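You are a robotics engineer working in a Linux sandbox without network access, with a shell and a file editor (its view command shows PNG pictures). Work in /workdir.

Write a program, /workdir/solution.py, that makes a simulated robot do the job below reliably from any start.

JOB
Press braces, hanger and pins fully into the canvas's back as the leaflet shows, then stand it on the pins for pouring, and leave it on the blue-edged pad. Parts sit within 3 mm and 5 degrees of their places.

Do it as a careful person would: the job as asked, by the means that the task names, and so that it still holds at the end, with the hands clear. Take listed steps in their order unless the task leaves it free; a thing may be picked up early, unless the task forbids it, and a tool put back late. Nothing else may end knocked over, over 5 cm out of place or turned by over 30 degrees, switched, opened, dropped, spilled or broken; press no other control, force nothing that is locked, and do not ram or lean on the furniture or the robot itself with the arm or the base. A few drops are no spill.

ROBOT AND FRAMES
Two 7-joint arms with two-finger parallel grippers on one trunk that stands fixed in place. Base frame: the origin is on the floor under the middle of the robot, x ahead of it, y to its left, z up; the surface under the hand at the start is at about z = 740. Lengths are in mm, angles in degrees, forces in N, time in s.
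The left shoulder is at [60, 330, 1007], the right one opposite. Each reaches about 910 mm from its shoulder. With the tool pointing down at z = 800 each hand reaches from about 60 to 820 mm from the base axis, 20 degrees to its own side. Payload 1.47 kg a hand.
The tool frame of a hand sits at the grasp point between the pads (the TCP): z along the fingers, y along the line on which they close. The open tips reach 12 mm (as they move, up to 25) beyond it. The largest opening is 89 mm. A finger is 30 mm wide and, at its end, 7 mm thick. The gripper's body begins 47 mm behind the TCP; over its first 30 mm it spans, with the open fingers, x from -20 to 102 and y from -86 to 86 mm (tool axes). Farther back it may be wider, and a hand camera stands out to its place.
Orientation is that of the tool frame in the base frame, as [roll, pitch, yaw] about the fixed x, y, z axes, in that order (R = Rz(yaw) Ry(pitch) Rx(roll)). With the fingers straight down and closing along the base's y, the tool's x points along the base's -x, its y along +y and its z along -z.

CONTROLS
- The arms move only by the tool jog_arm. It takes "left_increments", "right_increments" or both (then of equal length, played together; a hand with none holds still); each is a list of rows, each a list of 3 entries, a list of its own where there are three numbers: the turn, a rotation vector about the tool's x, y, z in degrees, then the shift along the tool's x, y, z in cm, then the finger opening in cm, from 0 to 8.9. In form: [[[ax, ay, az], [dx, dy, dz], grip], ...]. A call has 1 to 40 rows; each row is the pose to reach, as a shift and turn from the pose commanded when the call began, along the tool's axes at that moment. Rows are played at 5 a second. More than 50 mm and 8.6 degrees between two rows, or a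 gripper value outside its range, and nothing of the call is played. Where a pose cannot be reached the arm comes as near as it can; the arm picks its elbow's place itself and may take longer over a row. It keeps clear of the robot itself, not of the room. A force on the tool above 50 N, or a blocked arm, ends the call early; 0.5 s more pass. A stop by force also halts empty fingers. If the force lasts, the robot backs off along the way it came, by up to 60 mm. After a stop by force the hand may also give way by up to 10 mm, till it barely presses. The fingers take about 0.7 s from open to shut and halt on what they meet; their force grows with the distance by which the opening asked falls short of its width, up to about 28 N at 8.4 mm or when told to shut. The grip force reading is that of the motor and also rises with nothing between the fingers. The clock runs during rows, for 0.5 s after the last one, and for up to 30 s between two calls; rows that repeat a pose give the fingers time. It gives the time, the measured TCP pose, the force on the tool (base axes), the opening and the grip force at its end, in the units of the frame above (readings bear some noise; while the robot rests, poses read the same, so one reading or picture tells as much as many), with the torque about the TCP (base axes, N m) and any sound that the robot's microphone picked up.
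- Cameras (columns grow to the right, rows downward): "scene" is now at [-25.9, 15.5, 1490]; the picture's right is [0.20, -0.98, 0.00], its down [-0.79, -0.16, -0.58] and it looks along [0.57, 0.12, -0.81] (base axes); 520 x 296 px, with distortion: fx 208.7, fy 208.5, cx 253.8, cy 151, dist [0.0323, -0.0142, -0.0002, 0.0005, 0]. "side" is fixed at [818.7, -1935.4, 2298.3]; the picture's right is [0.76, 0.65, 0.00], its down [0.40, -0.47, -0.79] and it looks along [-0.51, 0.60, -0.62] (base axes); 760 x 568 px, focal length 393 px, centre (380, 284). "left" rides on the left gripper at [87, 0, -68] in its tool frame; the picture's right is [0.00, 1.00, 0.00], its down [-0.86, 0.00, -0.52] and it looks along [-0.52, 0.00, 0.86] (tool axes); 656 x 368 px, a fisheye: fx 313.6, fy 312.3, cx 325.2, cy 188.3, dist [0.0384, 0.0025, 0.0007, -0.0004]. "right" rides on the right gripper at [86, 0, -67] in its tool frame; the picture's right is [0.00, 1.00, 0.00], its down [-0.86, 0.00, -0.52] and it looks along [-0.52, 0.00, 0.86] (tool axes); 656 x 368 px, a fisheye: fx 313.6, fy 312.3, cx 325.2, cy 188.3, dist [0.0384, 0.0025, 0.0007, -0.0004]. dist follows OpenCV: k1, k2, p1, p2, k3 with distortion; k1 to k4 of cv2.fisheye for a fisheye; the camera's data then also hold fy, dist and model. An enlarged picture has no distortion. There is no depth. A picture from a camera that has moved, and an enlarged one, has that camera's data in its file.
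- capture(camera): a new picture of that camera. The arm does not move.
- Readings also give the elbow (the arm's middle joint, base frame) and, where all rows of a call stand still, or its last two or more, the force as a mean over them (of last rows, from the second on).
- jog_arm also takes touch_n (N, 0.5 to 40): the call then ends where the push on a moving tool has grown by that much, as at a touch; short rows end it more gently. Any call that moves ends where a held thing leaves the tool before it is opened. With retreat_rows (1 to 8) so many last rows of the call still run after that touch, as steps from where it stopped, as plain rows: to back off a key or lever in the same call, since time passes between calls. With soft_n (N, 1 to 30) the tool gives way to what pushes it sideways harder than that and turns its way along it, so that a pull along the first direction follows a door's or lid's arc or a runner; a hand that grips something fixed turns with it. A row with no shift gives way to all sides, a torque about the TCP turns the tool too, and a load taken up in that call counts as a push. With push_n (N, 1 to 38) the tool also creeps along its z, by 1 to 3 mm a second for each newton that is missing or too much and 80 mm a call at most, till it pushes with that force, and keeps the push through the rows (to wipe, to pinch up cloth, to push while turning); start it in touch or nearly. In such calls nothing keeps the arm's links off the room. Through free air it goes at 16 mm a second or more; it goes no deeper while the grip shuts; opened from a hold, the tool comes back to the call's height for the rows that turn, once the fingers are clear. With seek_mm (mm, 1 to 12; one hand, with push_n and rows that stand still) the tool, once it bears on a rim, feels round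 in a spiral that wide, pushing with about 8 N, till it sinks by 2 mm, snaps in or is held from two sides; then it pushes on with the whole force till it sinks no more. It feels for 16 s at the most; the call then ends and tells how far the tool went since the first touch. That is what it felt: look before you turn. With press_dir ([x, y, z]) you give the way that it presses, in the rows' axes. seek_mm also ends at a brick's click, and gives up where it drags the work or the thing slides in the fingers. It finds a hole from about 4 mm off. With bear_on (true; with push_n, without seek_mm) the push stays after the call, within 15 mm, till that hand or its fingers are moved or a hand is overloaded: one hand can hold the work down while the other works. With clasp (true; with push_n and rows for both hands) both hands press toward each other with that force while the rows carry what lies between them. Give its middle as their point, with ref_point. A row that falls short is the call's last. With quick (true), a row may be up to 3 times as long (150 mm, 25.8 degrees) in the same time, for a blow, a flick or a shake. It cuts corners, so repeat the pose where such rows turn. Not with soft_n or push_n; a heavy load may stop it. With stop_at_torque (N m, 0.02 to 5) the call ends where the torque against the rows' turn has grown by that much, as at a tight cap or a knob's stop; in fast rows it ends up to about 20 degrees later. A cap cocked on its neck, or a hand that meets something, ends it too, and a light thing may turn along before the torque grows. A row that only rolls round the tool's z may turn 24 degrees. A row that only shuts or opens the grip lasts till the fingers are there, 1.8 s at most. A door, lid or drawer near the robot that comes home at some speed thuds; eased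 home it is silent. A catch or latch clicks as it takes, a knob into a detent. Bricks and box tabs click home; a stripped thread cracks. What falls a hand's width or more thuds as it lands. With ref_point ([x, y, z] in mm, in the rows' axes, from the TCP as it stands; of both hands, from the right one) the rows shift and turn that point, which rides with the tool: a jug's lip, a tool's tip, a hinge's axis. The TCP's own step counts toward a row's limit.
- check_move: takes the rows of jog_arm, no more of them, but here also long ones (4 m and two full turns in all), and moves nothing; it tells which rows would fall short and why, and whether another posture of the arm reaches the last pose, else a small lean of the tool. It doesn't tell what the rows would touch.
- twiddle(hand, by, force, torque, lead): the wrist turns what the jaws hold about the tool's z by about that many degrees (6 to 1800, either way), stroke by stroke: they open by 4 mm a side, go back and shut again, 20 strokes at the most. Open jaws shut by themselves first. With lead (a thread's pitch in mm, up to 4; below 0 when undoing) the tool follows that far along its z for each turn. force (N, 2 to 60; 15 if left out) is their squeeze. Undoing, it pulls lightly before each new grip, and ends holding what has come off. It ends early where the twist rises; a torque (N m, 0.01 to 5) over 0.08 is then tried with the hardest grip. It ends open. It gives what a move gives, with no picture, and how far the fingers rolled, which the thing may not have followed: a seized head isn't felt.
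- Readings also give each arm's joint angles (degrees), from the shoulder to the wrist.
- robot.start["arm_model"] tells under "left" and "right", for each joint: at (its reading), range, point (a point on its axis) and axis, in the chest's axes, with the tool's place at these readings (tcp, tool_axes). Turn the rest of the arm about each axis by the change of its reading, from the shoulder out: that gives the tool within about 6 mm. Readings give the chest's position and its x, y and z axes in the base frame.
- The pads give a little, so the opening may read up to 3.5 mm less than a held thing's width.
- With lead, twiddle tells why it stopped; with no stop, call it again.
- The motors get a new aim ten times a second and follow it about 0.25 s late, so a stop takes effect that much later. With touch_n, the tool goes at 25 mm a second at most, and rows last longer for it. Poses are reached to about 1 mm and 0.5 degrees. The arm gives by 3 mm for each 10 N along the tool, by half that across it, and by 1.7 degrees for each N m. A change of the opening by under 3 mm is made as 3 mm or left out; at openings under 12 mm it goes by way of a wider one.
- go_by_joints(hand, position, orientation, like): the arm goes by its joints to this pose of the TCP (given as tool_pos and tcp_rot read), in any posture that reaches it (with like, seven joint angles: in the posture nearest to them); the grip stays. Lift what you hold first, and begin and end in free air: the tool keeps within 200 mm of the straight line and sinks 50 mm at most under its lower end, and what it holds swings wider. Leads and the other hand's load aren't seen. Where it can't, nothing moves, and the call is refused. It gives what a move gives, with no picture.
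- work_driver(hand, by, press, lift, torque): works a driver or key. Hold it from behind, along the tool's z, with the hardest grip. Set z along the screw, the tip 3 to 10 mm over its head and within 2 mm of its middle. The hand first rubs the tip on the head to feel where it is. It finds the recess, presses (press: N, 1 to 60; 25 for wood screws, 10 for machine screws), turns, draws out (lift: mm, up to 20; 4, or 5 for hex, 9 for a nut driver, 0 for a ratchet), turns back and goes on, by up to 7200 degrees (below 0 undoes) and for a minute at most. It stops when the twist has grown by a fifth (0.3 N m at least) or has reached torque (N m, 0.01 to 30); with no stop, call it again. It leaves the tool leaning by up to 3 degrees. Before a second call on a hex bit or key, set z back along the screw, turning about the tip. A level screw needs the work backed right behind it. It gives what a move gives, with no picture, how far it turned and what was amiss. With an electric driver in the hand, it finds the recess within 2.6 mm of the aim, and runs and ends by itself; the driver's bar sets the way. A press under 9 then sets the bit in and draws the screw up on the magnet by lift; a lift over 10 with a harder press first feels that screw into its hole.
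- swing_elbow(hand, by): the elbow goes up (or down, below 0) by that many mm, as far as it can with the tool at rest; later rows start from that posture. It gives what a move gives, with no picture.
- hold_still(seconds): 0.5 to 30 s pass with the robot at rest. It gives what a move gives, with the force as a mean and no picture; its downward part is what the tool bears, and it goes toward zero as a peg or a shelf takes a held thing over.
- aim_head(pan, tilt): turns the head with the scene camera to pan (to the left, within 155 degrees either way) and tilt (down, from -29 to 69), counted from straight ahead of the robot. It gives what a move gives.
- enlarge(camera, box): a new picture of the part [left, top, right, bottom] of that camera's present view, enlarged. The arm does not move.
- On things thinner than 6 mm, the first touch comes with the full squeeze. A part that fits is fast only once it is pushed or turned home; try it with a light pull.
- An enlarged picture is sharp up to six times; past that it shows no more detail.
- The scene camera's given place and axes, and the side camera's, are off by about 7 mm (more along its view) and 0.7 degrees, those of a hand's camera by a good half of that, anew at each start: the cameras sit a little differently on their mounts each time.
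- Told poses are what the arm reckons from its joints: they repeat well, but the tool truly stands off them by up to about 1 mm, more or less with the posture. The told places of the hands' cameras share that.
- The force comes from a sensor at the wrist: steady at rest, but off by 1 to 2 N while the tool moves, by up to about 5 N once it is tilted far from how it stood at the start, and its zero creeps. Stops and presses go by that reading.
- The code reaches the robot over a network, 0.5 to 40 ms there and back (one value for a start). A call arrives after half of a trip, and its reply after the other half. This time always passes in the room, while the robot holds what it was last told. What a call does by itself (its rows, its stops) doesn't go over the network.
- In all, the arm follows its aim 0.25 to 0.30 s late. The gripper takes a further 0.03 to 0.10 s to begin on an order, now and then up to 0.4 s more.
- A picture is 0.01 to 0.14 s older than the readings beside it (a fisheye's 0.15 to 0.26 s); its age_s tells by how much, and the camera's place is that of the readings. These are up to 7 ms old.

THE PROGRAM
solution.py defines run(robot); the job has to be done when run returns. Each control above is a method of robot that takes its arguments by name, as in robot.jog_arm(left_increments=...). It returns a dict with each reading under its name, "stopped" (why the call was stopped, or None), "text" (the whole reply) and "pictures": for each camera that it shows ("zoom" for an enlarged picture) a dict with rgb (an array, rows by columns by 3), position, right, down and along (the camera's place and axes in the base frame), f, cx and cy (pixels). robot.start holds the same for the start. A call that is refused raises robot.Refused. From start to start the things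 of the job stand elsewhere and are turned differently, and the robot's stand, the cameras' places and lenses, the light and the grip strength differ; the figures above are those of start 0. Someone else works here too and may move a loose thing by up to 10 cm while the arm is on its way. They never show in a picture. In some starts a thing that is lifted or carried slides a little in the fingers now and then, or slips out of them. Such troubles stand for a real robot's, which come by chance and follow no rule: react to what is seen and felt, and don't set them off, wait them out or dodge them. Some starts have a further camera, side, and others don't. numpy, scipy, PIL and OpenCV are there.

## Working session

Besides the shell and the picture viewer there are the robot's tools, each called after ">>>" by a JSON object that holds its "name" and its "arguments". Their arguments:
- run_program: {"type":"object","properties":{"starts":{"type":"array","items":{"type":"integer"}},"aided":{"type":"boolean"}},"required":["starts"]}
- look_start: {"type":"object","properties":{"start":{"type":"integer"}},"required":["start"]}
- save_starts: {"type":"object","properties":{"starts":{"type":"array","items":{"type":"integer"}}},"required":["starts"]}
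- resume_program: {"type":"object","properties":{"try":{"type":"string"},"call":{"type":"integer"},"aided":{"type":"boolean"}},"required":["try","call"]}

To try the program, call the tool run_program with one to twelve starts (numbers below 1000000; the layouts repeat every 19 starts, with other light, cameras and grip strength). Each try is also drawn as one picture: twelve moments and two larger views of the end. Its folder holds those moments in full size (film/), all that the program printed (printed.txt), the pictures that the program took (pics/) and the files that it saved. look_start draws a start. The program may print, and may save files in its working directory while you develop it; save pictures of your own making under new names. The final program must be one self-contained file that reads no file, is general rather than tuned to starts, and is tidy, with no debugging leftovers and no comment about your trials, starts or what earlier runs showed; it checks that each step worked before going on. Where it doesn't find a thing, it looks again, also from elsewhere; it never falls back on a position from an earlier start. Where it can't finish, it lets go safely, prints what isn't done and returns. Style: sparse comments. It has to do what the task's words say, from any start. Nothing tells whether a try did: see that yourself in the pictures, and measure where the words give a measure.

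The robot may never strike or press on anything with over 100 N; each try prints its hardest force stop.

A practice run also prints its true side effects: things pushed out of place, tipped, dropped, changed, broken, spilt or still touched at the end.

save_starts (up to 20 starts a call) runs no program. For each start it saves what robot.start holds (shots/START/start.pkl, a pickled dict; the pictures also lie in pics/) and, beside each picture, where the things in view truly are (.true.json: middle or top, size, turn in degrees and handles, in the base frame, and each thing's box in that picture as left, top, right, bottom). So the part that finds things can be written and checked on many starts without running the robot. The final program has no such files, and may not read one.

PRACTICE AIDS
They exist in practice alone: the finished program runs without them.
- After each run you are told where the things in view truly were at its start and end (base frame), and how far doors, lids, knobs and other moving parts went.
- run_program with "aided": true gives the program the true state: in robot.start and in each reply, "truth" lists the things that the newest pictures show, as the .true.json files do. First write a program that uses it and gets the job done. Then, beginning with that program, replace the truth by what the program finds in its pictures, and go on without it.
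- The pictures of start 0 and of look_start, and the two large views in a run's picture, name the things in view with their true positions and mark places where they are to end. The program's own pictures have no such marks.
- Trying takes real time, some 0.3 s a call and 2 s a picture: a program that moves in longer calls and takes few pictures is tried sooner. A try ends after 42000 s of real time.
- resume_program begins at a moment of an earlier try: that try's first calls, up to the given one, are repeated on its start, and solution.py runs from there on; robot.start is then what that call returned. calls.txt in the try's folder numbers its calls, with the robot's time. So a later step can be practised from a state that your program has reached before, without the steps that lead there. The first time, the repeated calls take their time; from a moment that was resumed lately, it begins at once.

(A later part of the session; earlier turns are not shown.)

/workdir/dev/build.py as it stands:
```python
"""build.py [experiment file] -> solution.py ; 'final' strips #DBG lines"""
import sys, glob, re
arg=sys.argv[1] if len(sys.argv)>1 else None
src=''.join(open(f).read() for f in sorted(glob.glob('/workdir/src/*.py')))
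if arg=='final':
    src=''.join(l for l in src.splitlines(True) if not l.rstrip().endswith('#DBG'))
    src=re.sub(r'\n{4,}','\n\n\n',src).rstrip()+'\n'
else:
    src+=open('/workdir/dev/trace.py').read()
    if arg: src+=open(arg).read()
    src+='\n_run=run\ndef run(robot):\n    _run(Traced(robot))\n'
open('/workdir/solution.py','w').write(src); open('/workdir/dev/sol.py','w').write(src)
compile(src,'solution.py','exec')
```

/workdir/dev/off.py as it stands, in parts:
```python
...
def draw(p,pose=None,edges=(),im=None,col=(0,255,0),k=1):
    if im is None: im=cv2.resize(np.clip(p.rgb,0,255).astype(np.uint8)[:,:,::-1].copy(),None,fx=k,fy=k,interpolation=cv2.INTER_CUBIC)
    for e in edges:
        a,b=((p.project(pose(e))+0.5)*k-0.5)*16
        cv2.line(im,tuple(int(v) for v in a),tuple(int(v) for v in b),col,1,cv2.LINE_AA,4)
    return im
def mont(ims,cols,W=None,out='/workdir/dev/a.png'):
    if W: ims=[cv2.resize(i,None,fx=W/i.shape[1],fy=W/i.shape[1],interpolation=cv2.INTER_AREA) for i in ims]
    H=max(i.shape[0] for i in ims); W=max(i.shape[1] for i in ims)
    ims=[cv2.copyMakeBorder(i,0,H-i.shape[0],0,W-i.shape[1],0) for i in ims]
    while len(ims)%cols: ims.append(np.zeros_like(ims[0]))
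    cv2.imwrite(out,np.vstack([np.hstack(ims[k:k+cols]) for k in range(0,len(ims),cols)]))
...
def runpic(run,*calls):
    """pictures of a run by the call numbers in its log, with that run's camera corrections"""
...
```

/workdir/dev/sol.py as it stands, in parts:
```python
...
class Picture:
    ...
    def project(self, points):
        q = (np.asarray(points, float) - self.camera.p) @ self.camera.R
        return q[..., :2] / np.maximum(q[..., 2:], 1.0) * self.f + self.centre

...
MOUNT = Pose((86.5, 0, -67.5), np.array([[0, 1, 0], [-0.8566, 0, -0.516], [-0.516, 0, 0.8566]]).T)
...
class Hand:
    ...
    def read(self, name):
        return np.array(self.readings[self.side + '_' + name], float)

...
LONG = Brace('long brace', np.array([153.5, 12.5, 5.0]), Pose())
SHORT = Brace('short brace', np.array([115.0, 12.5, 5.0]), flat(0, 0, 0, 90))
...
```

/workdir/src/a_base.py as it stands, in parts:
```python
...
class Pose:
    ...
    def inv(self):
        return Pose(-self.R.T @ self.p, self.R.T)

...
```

>>> {"name": "run_program", "arguments": {"starts": [19,22,24,26,28,32,35,36,37,41,42,48], "aided": true}}

```text
start 19: the program ran to its end; ended at 1343 s after 1037 calls; force stops 1, the hardest at 50 N; side effects: none; picture: runs/046_start19/film.png
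truly, at the start (base frame, mm): blue-edged pad top [555.0, 170.0, 740.0], turned -90.0 degrees; pouring canvas middle [537.0, 176.0, 749.0], turned 12.0 degrees; long brace middle [556.0, 511.0, 765.0], turned 17.0 degrees; short brace middle [572.0, 457.0, 765.0], turned -73.0 degrees; sawtooth hanger middle [658.0, -286.0, 746.0], turned 73.0 degrees; red push pin middle [465.0, -203.0, 750.0], turned -89.0 degrees; red push pin middle [653.0, -155.0, 750.0], turned -53.0 degrees; red push pin middle [625.0, -220.0, 750.0], turned -75.0 degrees; red push pin middle [493.0, -286.0, 750.0], turned -97.0 degrees; pin block middle [548.0, -138.0, 750.0], turned -97.0 degrees; brace rest middle [564.0, 484.0, 750.0], turned -73.0 degrees
truly, at the end (base frame, mm): blue-edged pad top [555.0, 170.0, 740.0], turned -90.0 degrees; pouring canvas middle [563.0, 179.0, 781.0], turned 100.0 degrees; long brace middle [563.0, 179.0, 777.0], turned -80.0 degrees; short brace middle [563.0, 179.0, 777.0], turned -80.0 degrees; sawtooth hanger middle [687.0, 201.0, 773.0], turned 100.0 degrees; red push pin middle [416.0, 313.0, 762.0], turned 120.0 degrees; red push pin middle [711.0, 44.0, 762.0], turned -120.0 degrees; red push pin middle [653.0, 357.0, 762.0], turned -125.0 degrees; red push pin middle [474.0, 0.0, 762.0], turned -94.0 degrees; brace rest middle [564.0, 484.0, 750.0], turned -73.0 degrees
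While fitting the long brace: the long brace slipped in the fingers.
While fitting the short brace: the short brace slipped in the fingers.
While fitting the fourth pin: the pin slipped in the fingers.
The canvas stands on its pins on the pad.

start 22: the program ran to its end; ended at 1350 s after 1013 calls; force stops 0; side effects: none; picture: runs/046_start22/film.png
truly, at the start (base frame, mm): blue-edged pad top [655.0, -30.0, 740.0], turned -90.0 degrees; pouring canvas middle [664.0, -20.0, 749.0], turned -45.0 degrees; long brace middle [694.0, 327.0, 765.0], turned -2.0 degrees; short brace middle [691.0, 271.0, 765.0], turned -92.0 degrees; sawtooth hanger middle [534.0, -286.0, 746.0], turned 54.0 degrees; red push pin middle [676.0, -459.0, 750.0], turned -143.0 degrees; red push pin middle [758.0, -295.0, 750.0], turned -60.0 degrees; red push pin middle [498.0, -340.0, 750.0], turned -139.0 degrees; red push pin middle [525.0, -455.0, 750.0], turned -153.0 degrees; pin block middle [630.0, -345.0, 750.0], turned -90.0 degrees
truly, at the end (base frame, mm): blue-edged pad top [655.0, -30.0, 740.0], turned -90.0 degrees; pouring canvas middle [584.0, -32.0, 749.0], turned 91.0 degrees; long brace middle [584.0, -32.0, 753.0], turned 90.0 degrees; short brace middle [584.0, -32.0, 753.0], turned -90.0 degrees; sawtooth hanger middle [615.0, -149.0, 759.0], turned -101.0 degrees; red push pin middle [676.0, -459.0, 750.0], turned -143.0 degrees; red push pin middle [758.0, -295.0, 750.0], turned -60.0 degrees; red push pin middle [498.0, -340.0, 750.0], turned -139.0 degrees; red push pin middle [525.0, -455.0, 750.0], turned -153.0 degrees; pin block middle [630.0, -345.0, 750.0], turned -90.0 degrees
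While fitting the long brace: the long brace slipped in the fingers.
While fitting the hanger: the hanger slipped in the fingers.
While fitting the hanger: the fingers met something over the hanger.
While fitting the hanger: the fingers met something over the hanger.
While fitting the hanger: the fingers met something over the hanger.
While fitting the hanger: the fingers met something over the hanger.
While fitting the hanger: the fingers met something over the hanger.
While fitting the hanger: the fingers met something over the hanger.
While fitting the hanger: the fingers met something over the hanger.
While fitting the hanger: the fingers met something over the hanger.
While fitting the hanger: the fingers met something over the hanger.
Not done: fitting the hanger, fitting the first pin, fitting the second pin, fitting the third pin, fitting the fourth pin, checking the pins, standing the canvas on its pins.

start 24: the program ran to its end; ended at 1795 s after 1377 calls; force stops 1, the hardest at 50 N; side effects: none; picture: runs/046_start24/film.png
truly, at the start (base frame, mm): blue-edged pad top [655.0, 170.0, 740.0], turned -90.0 degrees; pouring canvas middle [699.0, 174.0, 749.0], turned -90.0 degrees; long brace middle [648.0, 516.0, 765.0], turned 15.0 degrees; short brace middle [663.0, 462.0, 765.0], turned -75.0 degrees; sawtooth hanger middle [738.0, -289.0, 746.0], turned -80.0 degrees; red push pin middle [548.0, -229.0, 750.0], turned 141.0 degrees; red push pin middle [758.0, -80.0, 750.0], turned 31.0 degrees; red push pin middle [580.0, -221.0, 750.0], turned -123.0 degrees; red push pin middle [621.0, -255.0, 750.0], turned -33.0 degrees; pin block middle [630.0, -145.0, 750.0], turned -90.0 degrees; brace rest middle [656.0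, 489.0, 750.0], turned -75.0 degrees
truly, at the end (base frame, mm): blue-edged pad top [655.0, 170.0, 740.0], turned -90.0 degrees; pouring canvas middle [582.0, 136.0, 749.0], turned 90.0 degrees; long brace middle [582.0, 136.0, 753.0], turned -90.0 degrees; short brace middle [582.0, 136.0, 753.0], turned -90.0 degrees; sawtooth hanger middle [456.0, 135.0, 758.0], turned 90.0 degrees; red push pin middle [519.0, -278.0, 750.0], turned 110.0 degrees; red push pin middle [460.0, 294.0, 768.0], turned -69.0 degrees; red push pin middle [462.0, -24.0, 768.0], turned -41.0 degrees; red push pin middle [703.0, -23.0, 768.0], turned 122.0 degrees; brace rest middle [656.0, 489.0, 750.0], turned -75.0 degrees
While fitting the short brace: the short brace slipped in the fingers.
While fitting the hanger: the hanger slipped in the fingers.
While fitting the hanger: the hanger is not where it was.
While fitting the hanger: the hanger slipped in the fingers.
While fitting the second pin: the pin slipped in the fingers.
While fitting the second pin: the fingers met something over the pin.
While fitting the fourth pin: the right hand cannot reach there.
While fitting the fourth pin: the right hand cannot reach there.
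While fitting the fourth pin: the right hand cannot reach there.
While fitting the fourth pin: the right hand cannot reach there.
While fitting the fourth pin: the right hand cannot reach there.
While fitting the fourth pin: the right hand cannot reach there.
While fitting the fourth pin: the right hand cannot reach there.
While fitting the fourth pin: the right hand cannot reach there.
While fitting the fourth pin: the right hand cannot reach there.
While fitting the fourth pin: the right hand cannot reach there.
Not done: fitting the fourth pin, checking the pins, standing the canvas on its pins.

start 26: the program ran to its end; ended at 1726 s after 1278 calls; force stops 1, the hardest at 50 N; side effects: none; picture: runs/046_start26/film.png
truly, at the start (base frame, mm): blue-edged pad top [655.0, -30.0, 740.0], turned -90.0 degrees; pouring canvas middle [677.0, 31.0, 749.0], turned 179.0 degrees; long brace middle [633.0, 290.0, 765.0], turned 3.0 degrees; short brace middle [636.0, 234.0, 765.0], turned -87.0 degrees; sawtooth hanger middle [683.0, -508.0, 746.0], turned -43.0 degrees; red push pin middle [521.0, -414.0, 750.0], turned -178.0 degrees; red push pin middle [648.0, -354.0, 750.0], turned -170.0 degrees; red push pin middle [767.0, -302.0, 750.0], turned -118.0 degrees; red push pin middle [659.0, -390.0, 750.0], turned -51.0 degrees; brace rest middle [634.0, 262.0, 750.0], turned -87.0 degrees; pin block middle [548.0, -329.0, 750.0], turned -90.0 degrees
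truly, at the end (base frame, mm): blue-edged pad top [655.0, -30.0, 740.0], turned -90.0 degrees; pouring canvas middle [643.0, -1.0, 781.0], turned 90.0 degrees; long brace middle [643.0, -1.0, 777.0], turned -90.0 degrees; short brace middle [643.0, -1.0, 777.0], turned -90.0 degrees; sawtooth hanger middle [769.0, -2.0, 772.0], turned 90.0 degrees; red push pin middle [522.0, -159.0, 762.0], turned 46.0 degrees; red push pin middle [524.0, 159.0, 762.0], turned -74.0 degrees; red push pin middle [763.0, -161.0, 762.0], turned -33.0 degrees; red push pin middle [765.0, 157.0, 761.0], turned -173.0 degrees; pin block middle [548.0, -329.0, 750.0], turned -90.0 degrees
While laying out the canvas: the canvas slipped in the fingers.
While laying out the canvas: the canvas slipped in the fingers.
While fitting the second pin: the pin slipped in the fingers.
While fitting the second pin: the pin slipped in the fingers.
While fitting the second pin: the pin slipped in the fingers.
While fitting the third pin: the pin slipped in the fingers.
While fitting the third pin: the pin slipped in the fingers.
The canvas stands on its pins on the pad.

start 28: the program ran to its end; ended at 1209 s after 868 calls; force stops 0; side effects: none; picture: runs/046_start28/film.png
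truly, at the start (base frame, mm): blue-edged pad top [505.0, 20.0, 740.0], turned -90.0 degrees; pouring canvas middle [497.0, 46.0, 749.0], turned 97.0 degrees; long brace middle [550.0, 371.0, 765.0], turned -13.0 degrees; short brace middle [538.0, 316.0, 765.0], turned -103.0 degrees; sawtooth hanger middle [340.0, -419.0, 746.0], turned -1.0 degrees; red push pin middle [590.0, -350.0, 750.0], turned -176.0 degrees; red push pin middle [628.0, -291.0, 750.0], turned -139.0 degrees; red push pin middle [369.0, -319.0, 750.0], turned 178.0 degrees; red push pin middle [421.0, -427.0, 750.0], turned -91.0 degrees; pin block middle [480.0, -295.0, 750.0], turned -90.0 degrees; brace rest middle [544.0, 344.0, 750.0], turned -103.0 degrees; leaflet middle [792.0, 77.0, 873.0], turned -90.0 degrees
truly, at the end (base frame, mm): blue-edged pad top [505.0, 20.0, 740.0], turned -90.0 degrees; pouring canvas middle [493.0, -10.0, 781.0], turned 90.0 degrees; long brace middle [493.0, -10.0, 777.0], turned -90.0 degrees; short brace middle [493.0, -10.0, 777.0], turned -90.0 degrees; sawtooth hanger middle [619.0, -9.0, 772.0], turned 90.0 degrees; red push pin middle [614.0, -168.0, 761.0], turned -90.0 degrees; red push pin middle [612.0, 150.0, 762.0], turned -121.0 degrees; red push pin middle [371.0, 148.0, 761.0], turned -12.0 degrees; red push pin middle [373.0, -170.0, 762.0], turned 49.0 degrees; pin block middle [480.0, -295.0, 750.0], turned -90.0 degrees; brace rest middle [544.0, 344.0, 750.0], turned -103.0 degrees
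While laying out the canvas: the canvas slipped in the fingers.
While fitting the short brace: the short brace slipped in the fingers.
While fitting the short brace: there was no room to grip the short brace.
While fitting the hanger: the hanger is not where it was.
The canvas stands on its pins on the pad.

start 32: the program ran to its end; ended at 1151 s after 858 calls; force stops 1, the hardest at 50 N; side effects: none; picture: runs/046_start32/film.png
truly, at the start (base frame, mm): blue-edged pad top [605.0, 120.0, 740.0], turned -90.0 degrees; pouring canvas middle [594.0, 154.0, 749.0], turned -91.0 degrees; long brace middle [581.0, 501.0, 765.0], turned 5.0 degrees; short brace middle [586.0, 445.0, 765.0], turned -85.0 degrees; sawtooth hanger middle [712.0, -190.0, 746.0], turned 86.0 degrees; red push pin middle [441.0, -162.0, 750.0], turned -126.0 degrees; red push pin middle [623.0, -98.0, 750.0], turned -73.0 degrees; red push pin middle [437.0, -195.0, 750.0], turned -162.0 degrees; red push pin middle [605.0, -224.0, 770.0], turned 170.0 degrees; pin block middle [590.0, -169.0, 750.0], turned -85.0 degrees; brace rest middle [583.0, 473.0, 750.0], turned -85.0 degrees
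truly, at the end (base frame, mm): blue-edged pad top [605.0, 120.0, 740.0], turned -90.0 degrees; pouring canvas middle [556.0, 120.0, 781.0], turned 90.0 degrees; long brace middle [556.0, 120.0, 777.0], turned -90.0 degrees; short brace middle [556.0, 120.0, 777.0], turned -90.0 degrees; sawtooth hanger middle [682.0, 121.0, 772.0], turned 90.0 degrees; red push pin middle [678.0, -38.0, 762.0], turned -163.0 degrees; red push pin middle [434.0, 279.0, 762.0], turned 94.0 degrees; red push pin middle [675.0, 280.0, 762.0], turned -130.0 degrees; red push pin middle [437.0, -39.0, 761.0], turned 25.0 degrees; brace rest middle [583.0, 473.0, 750.0], turned -85.0 degrees
While fitting the first pin: the pin slipped in the fingers.
While fitting the fourth pin: the pin slipped in the fingers.
The canvas stands on its pins on the pad.

start 35: the program ran to its end; ended at 1359 s after 1003 calls; force stops 0; side effects: none; picture: runs/046_start35/film.png
truly, at the start (base frame, mm): blue-edged pad top [555.0, 20.0, 740.0], turned -90.0 degrees; pouring canvas middle [582.0, 75.0, 749.0], turned -94.0 degrees; long brace middle [496.0, 398.0, 765.0], turned 12.0 degrees; short brace middle [507.0, 343.0, 765.0], turned -78.0 degrees; sawtooth hanger middle [776.0, -264.0, 746.0], turned -3.0 degrees; red push pin middle [557.0, -363.0, 750.0], turned 109.0 degrees; red push pin middle [438.0, -310.0, 770.0], turned -1.0 degrees; red push pin middle [401.0, -302.0, 750.0], turned 73.0 degrees; red push pin middle [651.0, -244.0, 750.0], turned 150.0 degrees; pin block middle [530.0, -295.0, 750.0], turned -90.0 degrees; brace rest middle [501.0, 370.0, 750.0], turned -78.0 degrees; leaflet middle [849.0, 99.0, 873.0], turned -90.0 degrees
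truly, at the end (base frame, mm): blue-edged pad top [555.0, 20.0, 740.0], turned -90.0 degrees; pouring canvas middle [544.0, 47.0, 781.0], turned 90.0 degrees; long brace middle [544.0, 47.0, 777.0], turned -90.0 degrees; short brace middle [544.0, 47.0, 777.0], turned -90.0 degrees; sawtooth hanger middle [670.0, 46.0, 772.0], turned 90.0 degrees; red push pin middle [424.0, 206.0, 762.0], turned -45.0 degrees; red push pin middle [665.0, 205.0, 762.0], turned 134.0 degrees; red push pin middle [663.0, -113.0, 762.0], turned -164.0 degrees; red push pin middle [422.0, -112.0, 762.0], turned -92.0 degrees; brace rest middle [501.0, 370.0, 750.0], turned -78.0 degrees; pin block middle [530.0, -295.0, 750.0], turned -90.0 degrees
While laying out the canvas: the canvas slipped in the fingers.
While fitting the short brace: the short brace slipped in the fingers.
While fitting the hanger: the hanger slipped in the fingers.
While fitting the third pin: the right hand did not get to its place (out of reach).
While standing the canvas on its pins: the canvas slipped in the fingers.
The canvas stands on its pins on the pad.

start 36: the program ran to its end; ended at 1228 s after 901 calls; force stops 0; side effects: none; picture: runs/046_start36/film.png
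truly, at the start (base frame, mm): blue-edged pad top [605.0, 120.0, 740.0], turned -90.0 degrees; pouring canvas middle [618.0, 134.0, 749.0], turned -171.0 degrees; long brace middle [601.0, 486.0, 765.0], turned -18.0 degrees; short brace middle [583.0, 433.0, 765.0], turned -108.0 degrees; sawtooth hanger middle [785.0, -250.0, 746.0], turned 113.0 degrees; red push pin middle [450.0, -319.0, 750.0], turned 172.0 degrees; red push pin middle [440.0, -219.0, 750.0], turned 146.0 degrees; red push pin middle [588.0, -281.0, 750.0], turned -84.0 degrees; red push pin middle [417.0, -143.0, 750.0], turned -109.0 degrees; pin block middle [580.0, -195.0, 750.0], turned -90.0 degrees; brace rest middle [592.0, 459.0, 750.0], turned -108.0 degrees
truly, at the end (base frame, mm): blue-edged pad top [605.0, 120.0, 740.0], turned -90.0 degrees; pouring canvas middle [593.0, 91.0, 781.0], turned 90.0 degrees; long brace middle [593.0, 91.0, 777.0], turned -90.0 degrees; short brace middle [593.0, 91.0, 777.0], turned -90.0 degrees; sawtooth hanger middle [719.0, 92.0, 772.0], turned 90.0 degrees; red push pin middle [473.0, -68.0, 762.0], turned 76.0 degrees; red push pin middle [713.0, 251.0, 762.0], turned -131.0 degrees; red push pin middle [472.0, 250.0, 762.0], turned -56.0 degrees; red push pin middle [714.0, -67.0, 762.0], turned -116.0 degrees; brace rest middle [592.0, 459.0, 750.0], turned -108.0 degrees
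While fitting the long brace: the long brace slipped in the fingers.
While fitting the hanger: the hanger slipped in the fingers.
The canvas stands on its pins on the pad.

start 37: the program ran to its end; ended at 1538 s after 1095 calls; force stops 0; side effects: none; picture: runs/046_start37/film.png
truly, at the start (base frame, mm): blue-edged pad top [505.0, 20.0, 740.0], turned -90.0 degrees; pouring canvas middle [526.0, -2.0, 749.0], turned 14.0 degrees; long brace middle [490.0, 399.0, 765.0], turned -22.0 degrees; short brace middle [468.0, 347.0, 765.0], turned -112.0 degrees; sawtooth hanger middle [666.0, -235.0, 746.0], turned -43.0 degrees; red push pin middle [361.0, -269.0, 750.0], turned 109.0 degrees; red push pin middle [534.0, -381.0, 750.0], turned -92.0 degrees; red push pin middle [504.0, -430.0, 750.0], turned -35.0 degrees; red push pin middle [366.0, -322.0, 750.0], turned 85.0 degrees; pin block middle [480.0, -295.0, 750.0], turned -90.0 degrees; brace rest middle [479.0, 373.0, 750.0], turned -112.0 degrees
truly, at the end (base frame, mm): blue-edged pad top [505.0, 20.0, 740.0], turned -90.0 degrees; pouring canvas middle [492.0, 49.0, 782.0], turned 90.0 degrees; long brace middle [492.0, 49.0, 778.0], turned -90.0 degrees; short brace middle [492.0, 49.0, 778.0], turned -90.0 degrees; sawtooth hanger middle [618.0, 48.0, 773.0], turned 90.0 degrees; red push pin middle [613.0, 208.0, 762.0], turned -12.0 degrees; red push pin middle [372.0, 209.0, 762.0], turned -56.0 degrees; red push pin middle [371.0, -109.0, 762.0], turned -162.0 degrees; red push pin middle [612.0, -110.0, 762.0], turned 161.0 degrees; brace rest middle [479.0, 373.0, 750.0], turned -112.0 degrees; pin block middle [480.0, -295.0, 750.0], turned -90.0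 degrees
While fitting the long brace: the long brace slipped in the fingers.
While fitting the short brace: the short brace slipped in the fingers.
While fitting the short brace: the short brace was not found.
While fitting the first pin: the pin slipped in the fingers.
While fitting the first pin: the pin slipped in the fingers.
While fitting the first pin: the pin slipped in the fingers.
While standing the canvas on its pins: the canvas slipped in the fingers.
The canvas stands on its pins on the pad.

start 41: the program ran to its end; ended at 1871 s after 1354 calls; force stops 0; side effects: none; picture: runs/046_start41/film.png
truly, at the start (base frame, mm): blue-edged pad top [655.0, -30.0, 740.0], turned -90.0 degrees; pouring canvas middle [664.0, -20.0, 749.0], turned -45.0 degrees; long brace middle [694.0, 327.0, 765.0], turned -2.0 degrees; short brace middle [691.0, 271.0, 765.0], turned -92.0 degrees; sawtooth hanger middle [534.0, -286.0, 746.0], turned 54.0 degrees; red push pin middle [676.0, -459.0, 750.0], turned -143.0 degrees; red push pin middle [758.0, -295.0, 750.0], turned -60.0 degrees; red push pin middle [498.0, -340.0, 750.0], turned -139.0 degrees; red push pin middle [525.0, -455.0, 750.0], turned -153.0 degrees; pin block middle [630.0, -345.0, 750.0], turned -90.0 degrees
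truly, at the end (base frame, mm): blue-edged pad top [655.0, -30.0, 740.0], turned -90.0 degrees; pouring canvas middle [644.0, -30.0, 781.0], turned 90.0 degrees; long brace middle [644.0, -30.0, 777.0], turned 90.0 degrees; short brace middle [644.0, -30.0, 777.0], turned -90.0 degrees; sawtooth hanger middle [770.0, -29.0, 772.0], turned 90.0 degrees; red push pin middle [763.0, 130.0, 762.0], turned -108.0 degrees; red push pin middle [522.0, 128.0, 761.0], turned 167.0 degrees; red push pin middle [765.0, -189.0, 762.0], turned 91.0 degrees; red push pin middle [524.0, -190.0, 761.0], turned 60.0 degrees; pin block middle [630.0, -345.0, 750.0], turned -90.0 degrees
While laying out the canvas: the canvas slipped in the fingers.
While fitting the long brace: the long brace slipped in the fingers.
While fitting the short brace: the short brace slipped in the fingers.
While fitting the short brace: the short brace slipped in the fingers.
While fitting the short brace: the pockets for the short brace were not found.
While fitting the short brace: the pockets for the short brace were not found.
While fitting the short brace: the short brace slipped in the fingers.
While fitting the short brace: the short brace slipped in the fingers.
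While fitting the third pin: the pin slipped in the fingers.
While standing the canvas on its pins: the canvas slipped in the fingers.
The canvas stands on its pins on the pad.

start 42: the program ran to its end; ended at 1575 s after 1194 calls; force stops 1, the hardest at 50 N; side effects: none; picture: runs/046_start42/film.png
truly, at the start (base frame, mm): blue-edged pad top [655.0, 120.0, 740.0], turned -90.0 degrees; pouring canvas middle [647.0, 158.0, 749.0], turned -95.0 degrees; long brace middle [595.0, 469.0, 765.0], turned 4.0 degrees; short brace middle [599.0, 413.0, 765.0], turned -86.0 degrees; sawtooth hanger middle [487.0, -200.0, 746.0], turned -164.0 degrees; red push pin middle [715.0, -93.0, 757.0], turned 80.0 degrees; red push pin middle [597.0, -309.0, 750.0], turned -35.0 degrees; red push pin middle [791.0, -179.0, 750.0], turned -103.0 degrees; red push pin middle [507.0, -294.0, 750.0], turned -161.0 degrees; pin block middle [625.0, -159.0, 750.0], turned -90.0 degrees; brace rest middle [597.0, 441.0, 750.0], turned -86.0 degrees
truly, at the end (base frame, mm): blue-edged pad top [655.0, 120.0, 740.0], turned -90.0 degrees; pouring canvas middle [644.0, 121.0, 781.0], turned 90.0 degrees; long brace middle [644.0, 121.0, 777.0], turned -90.0 degrees; short brace middle [644.0, 121.0, 777.0], turned -90.0 degrees; sawtooth hanger middle [770.0, 122.0, 772.0], turned 90.0 degrees; red push pin middle [765.0, -37.0, 762.0], turned -149.0 degrees; red push pin middle [764.0, 281.0, 761.0], turned 73.0 degrees; red push pin middle [524.0, -38.0, 761.0], turned -19.0 degrees; red push pin middle [523.0, 280.0, 762.0], turned 57.0 degrees; brace rest middle [597.0, 441.0, 750.0], turned -86.0 degrees
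While fitting the long brace: the long brace slipped in the fingers.
While fitting the short brace: the short brace slipped in the fingers.
While fitting the first pin: the pin slipped in the fingers.
While fitting the first pin: the pin has shifted in the fingers.
While fitting the second pin: the pin slipped in the fingers.
While fitting the fourth pin: the pin slipped in the fingers.
The canvas stands on its pins on the pad.

start 48: the program ran to its end; ended at 1259 s after 933 calls; force stops 0; side effects: none; picture: runs/046_start48/film.png
truly, at the start (base frame, mm): blue-edged pad top [705.0, -30.0, 740.0], turned -90.0 degrees; pouring canvas middle [692.0, 13.0, 749.0], turned -93.0 degrees; long brace middle [643.0, 341.0, 765.0], turned -8.0 degrees; short brace middle [635.0, 286.0, 765.0], turned -98.0 degrees; sawtooth hanger middle [559.0, -430.0, 746.0], turned -57.0 degrees; red push pin middle [821.0, -363.0, 750.0], turned -32.0 degrees; red push pin middle [655.0, -488.0, 750.0], turned -24.0 degrees; red push pin middle [779.0, -418.0, 750.0], turned -5.0 degrees; red push pin middle [549.0, -324.0, 750.0], turned -151.0 degrees; brace rest middle [639.0, 314.0, 750.0], turned -98.0 degrees; pin block middle [692.0, -334.0, 750.0], turned -99.0 degrees
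truly, at the end (base frame, mm): blue-edged pad top [705.0, -30.0, 740.0], turned -90.0 degrees; pouring canvas middle [678.0, 0.0, 781.0], turned 90.0 degrees; long brace middle [678.0, 0.0, 777.0], turned 90.0 degrees; short brace middle [678.0, 0.0, 777.0], turned 90.0 degrees; sawtooth hanger middle [804.0, -1.0, 772.0], turned 90.0 degrees; red push pin middle [558.0, 159.0, 761.0], turned -14.0 degrees; red push pin middle [799.0, 158.0, 762.0], turned -136.0 degrees; red push pin middle [798.0, -160.0, 762.0], turned -81.0 degrees; red push pin middle [557.0, -159.0, 761.0], turned 49.0 degrees
While laying out the canvas: the canvas slipped in the fingers.
While laying out the canvas: the canvas slipped in the fingers.
While fitting the fourth pin: the pin slipped in the fingers.
The canvas stands on its pins on the pad.
```

```bash
cd /workdir; python3 dev/build.py; grep -v '^  #' runs/046_start24/log.txt | awk '/STATE.* 13 clock/{f=1} f' | grep -vE '^(back up|turning)' | sed 's/np.float64//g' | cut -c1-170 | head -14; echo == 22; awk '/INJECTED hanger/{f=1} f' runs/046_start22/log.txt | grep -vE '^(back up|turning|pin |canvas|  #.*(go_|pic))' | sed 's/np.float64//g; s/q \[[^]]*\]//' | grep -E -B1 '^(INJ|hanger|take|TROUBLE)' | cut -c1-230 | head -24
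```

```text
STATE 889 13 clock 1182.00
pin [616.63 -74.28 749.86] -163.66 87.83 0.82
take pin [616.63 -74.28 749.86] [617.3  -74.53 751.02] (0.6179196481933529, 3.2110330438578445) 0.58 width 42.95 <[620.8 -64.8 766. ] [180.    0.   98.3]> 740.51
lifted 1.10
pin [ 511.07 -280.4   747.71] -161.36 86.94 0.80
take pin [ 511.07 -280.4   747.71] [ 509.58 -280.37  751.47] (3.4210791724868628, 2.5383910656807824) 0.92 width 22.40 <[ 499.4 -284.3  769.6] [-180.    21.9 -161.4]> 740
lifted 1.50
held pin <[-17.6  -0.   31.6] [180. -65.   0.]> <[-17.8   0.4  31.4] [179.5 -64.6  -0. ]> 0.99 22.80
TROUBLE fitting the fourth pin the right hand cannot reach there call 962
canvas 0.88 <[581.6 137.  758. ] [-0.  -0.  90.3]> [0.7889493505766272, 0.13599966078284884]
   -> <[581.6 137.  758. ] [-0.  -0.  90.3]> [{'centre': [582.0, 136.0, 749.0], 'yaw': 90.0, 'tilt': 0}]
lay out <[584.3 130.  758. ] [-0. -0. 90.]> 7.55 0.29
pin [ 512.59 -280.24  746.7 ] -160.08 88.02 0.84
take pin [ 512.59 -280.24  746.7 ] [ 508.27 -281.02  753.2 ] (7.553284701055361, 1.3745258032173169) 0.65 width 22.40 <[ 497.2 -285.8  768.2] [-180.    33.  -160.1]> 742.
== 22
INJECTED hanger [583.5, -92.0, 883.6] [-179.6, -45.1, 89.3]
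--
  #426 611s jog r [583.2, -91.6, 883.9] [-179.6, -45.1, 89.4] F [-0.5, -0.1, 1.3] g 0.00    
TROUBLE fitting the hanger the hanger slipped in the fingers call 427
--
  #473 671s jog r [539.8, -167.9, 793.9] [-180.0, -55.0, 19.0] F [1.0, 2.1, -0.6] g 88.70    
hanger fits [(0.64, 8, <[ 609.9 -151.7  744.1] [-0.   0.  72.1]>), (0.6, 8, <[ 610.7 -149.6  756.7] [-0.   0.  71.7]>), (0.56, 12, <[ 601.8 -155.7  742.6] [ -0.    0.  -91.9]>), (0.55, 8, <[ 609.8 -151.7  744. ] [ 0.3  0.6 72. ]>)
hanger [ 613.17 -140.98  750.  ] <[ 609.9 -151.7  744.1] [-0.   0.  72.1]> [{'centre': [611.0, -150.0, 759.0], 'yaw': -108.0, 'tilt': 162}]
--
  #522 739s jog r [536.5, -190.4, 794.2] [-179.9, -55.1, 16.5] F [1.0, 2.0, -0.9] g 88.70    
hanger fits [(0.71, 8, <[ 615.3 -149.3  743.1] [-0.  -0.  79.7]>), (0.63, 8, <[ 615.6 -148.7  742.9] [-2.8 -5.1 80.1]>), (0.61, 12, <[ 602.2 -147.9  758.4] [ -0.   -0.  -89.5]>), (0.59, 8, <[ 615.6 -149.6  755.8] [-0.  -0.  79.5]>
hanger [ 611.62 -166.47  750.  ] <[ 615.3 -149.3  743.1] [-0.  -0.  79.7]> [{'centre': [615.0, -150.0, 759.0], 'yaw': -100.0, 'tilt': 162}]
--
  #531 753s jog r [619.4, -120.4, 809.6] [-179.9, 0.1, 80.3] F [0.0, -0.4, 0.1] g 22.40    
take hanger <[ 615.3 -150.2  744. ] [-0.  -0.  80.8]> 0.81
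--
  #536 757s jog r [619.8, -120.9, 775.2] [179.8, 0.1, 80.4] F [-0.4, -0.4, 1.1] g 22.80  {'touch_n': 4} stopped in row 5 (right hand): the force on the tool changed by as much as was asked; the commanded pose now l 
TROUBLE fitting the hanger the fingers met something over the hanger call 536
--
  #582 812s jog r [539.8, -176.3, 793.9] [-179.9, -55.0, 17.6] F [1.4, 2.0, -0.4] g 88.70    
hanger fits [(0.69, 8, <[ 615.  -150.1  743.5] [-0.  -0.  79.6]>), (0.63, 12, <[ 602.3 -146.4  758.8] [ -0.   -0.  -89.5]>), (0.62, 12, <[ 602.1 -157.7  743.5] [  0.    0.  -89.7]>), (0.6, 8, <[ 615.2 -149.7  743.5] [-2.1 -4.  79.
hanger [ 614.65 -149.98  750.  ] <[ 615.  -150.1  743.5] [-0.  -0.  79.6]> [{'centre': [615.0, -150.0, 759.0], 'yaw': -100.0, 'tilt': 162}]
--
  #591 826s jog r [620.4, -121.3, 810.5] [179.7, 0.1, -100.2] F [-0.1, -0.2, 0.0] g 22.80    
```

```bash
cd /workdir; grep -v '^  #' runs/046_start41/log.txt | awk '/STATE.* 8 clock/{f=1} /STATE.* 9 clock/{f=0} f' | grep -vE '^(back up|turning|    [0-9]|short brace \[|canvas |lay out|   -> .*749)' | sed 's/np.float64//g' | cut -c1-150 | head -48
```

```text
STATE 328 8 clock 442.90
   -> <[692.4 271.7 769.2] [  0.   -0.1 177.6]> [{'centre': [691.0, 271.0, 765.0], 'yaw': -92.0, 'tilt': 0}]
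pick <[692.4 271.7 769.2] [-0.   0.1 -2.4]> <[692.1 271.6 770. ] [-0.   0.  -2.4]> 0.96
TROUBLE fitting the short brace the short brace slipped in the fingers call 357
   -> <[629.1 271.8 764.1] [  0.   -4.  177.6]> [{'centre': [628.0, 271.0, 760.0], 'yaw': -93.0, 'tilt': 4}]
pick <[629.1 271.8 764.1] [  0.   -4.  177.6]> <[628.6 272.3 765.6] [  0.   -4.  177.6]> 0.96
INJECTED short brace [536.1, 11.4, 808.7] [-179.7, 0.2, -179.7]
TROUBLE fitting the short brace the short brace slipped in the fingers call 390
   -> <[584.6  10.7 767.3] [-0.   0.1 -0. ]> [{'centre': [584.0, 11.0, 763.0], 'yaw': -90.0, 'tilt': 0}]
pick <[584.6  10.7 767.3] [-0.   0.1 -0. ]> <[585.2  10.8 767.5] [-0.  -0.   0.1]> 0.94
held <[-33.6  -0.1  15.9] [-179.9    0.3    0.2]> 0.92
check canvas <[586.2 -28.3 758. ] [-0.  -0.  90.5]> 0.84 [0.84 0.  ]
held <[-33.5  -0.2  15.9] [-179.9    0.2    0.1]> 0.94
check canvas <[586.5 -28.5 758. ] [-0.  -0.  90.5]> 0.79 [0.78 0.  ]
TROUBLE fitting the short brace the pockets for the short brace were not found call 464
   -> <[584.6  11.3 766.9] [ 0.  -0.  -0.1]> [{'centre': [584.0, 11.0, 763.0], 'yaw': -90.0, 'tilt': 0}]
pick <[584.6  11.3 766.9] [ -0.    0.  179.9]> <[584.7  11.9 768. ] [   0.     0.1 -179.8]> 0.96
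held <[-34.2   0.2  17. ] [179.9   0.4  -0.1]> 0.95
check canvas <[586.3 -28.5 758. ] [-0.  -0.  90.4]> 0.78 [0.77 0.  ]
held <[-34.1   0.3  17. ] [179.9   0.5  -0.1]> 0.95
check canvas <[586.3 -28.4 758. ] [-0.  -0.  90.4]> 0.77 [0.79 0.  ]
TROUBLE fitting the short brace the pockets for the short brace were not found call 546
   -> <[585.1  11.4 767.1] [-0.   0.1  0. ]> [{'centre': [585.0, 11.0, 763.0], 'yaw': -90.0, 'tilt': 0}]
pick <[585.1  11.4 767.1] [-0.   0.1  0. ]> <[585.6  11.4 767.5] [0.  0.  0.1]> 0.94
TROUBLE fitting the short brace the short brace slipped in the fingers call 606
   -> <[585.7  10.6 767. ] [0.  0.  0.3]> [{'centre': [585.0, 11.0, 763.0], 'yaw': -90.0, 'tilt': 0}]
pick <[585.7  10.6 767. ] [  -0.    -0.  -179.7]> <[585.7  11.2 767.9] [  -0.     0.  -179.5]> 0.96
TROUBLE fitting the short brace the short brace slipped in the fingers call 656
   -> <[584.4   5.1 767. ] [ 0.  -0.1 -0.3]> [{'centre': [584.0, 5.0, 763.0], 'yaw': -90.0, 'tilt': 0}]
pick <[584.4   5.1 767. ] [ 0.  -0.1 -0.3]> <[584.1   5.5 767.3] [ 0.  -0.1 -0.2]> 0.94
held <[-50.6   0.2  16.6] [-179.7    0.2   -0. ]> 0.96
check canvas <[586.5 -29.  758. ] [-0.  -0.  90.3]> 0.80 [0.77 0.91]
lay 9.27 [-0.02  0.   -0.01]
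wiggled 0.05 [-0.01  0.11 -0.01]
check canvas <[588.  -28.8 758. ] [-0.  -0.  90.7]> 0.74 [0.69 0.82]
press left 0 short brace [0. 0. 0.] 1.13
```

```bash
cd /workdir; cat > /tmp/t.py <<'E'
from off import *
import re
sol.dbg=lambda *a:None
ims=[]
for run in ('045_start38','045_start28','045_start41','045_start42','045_start46','045_start25'):
    L=open('/workdir/runs/%s/log.txt'%run).read().split('\n')
    cs=[(int(L[i-1].split()[0][1:]),l) for i,l in enumerate(L) if l.startswith('held <') and ' pic ' in L[i-1]]
    for (c,l),br in zip((cs[0],cs[-1]),(LONG,SHORT)):
        p=runpic(run,c)[0]
        x=[float(v) for v in re.findall(r'-?\d+\.?\d*',l)]
        held=Pose(x[:3],Rotation.from_euler('xyz',x[3:6],degrees=True).as_matrix())
        pose=p.told@MOUNT.inv()@held; a,b,_=br.half
        im=draw(p,pose,[((a,-b-6,z),(a,-b,z)) for z in (0,-10)]+[((a,b+6,z),(a,b,z)) for z in (0,-10)],k=2)
        u,v=(2*p.project(pose((a,0,0)))).astype(int)
        ims.append(cv2.copyMakeBorder(im,200,200,200,200,0)[200+v-90:200+v+50,200+u-160:200+u+160])
mont(ims,4)
E
dev/py /tmp/t.py
```

```text
(no output)
```

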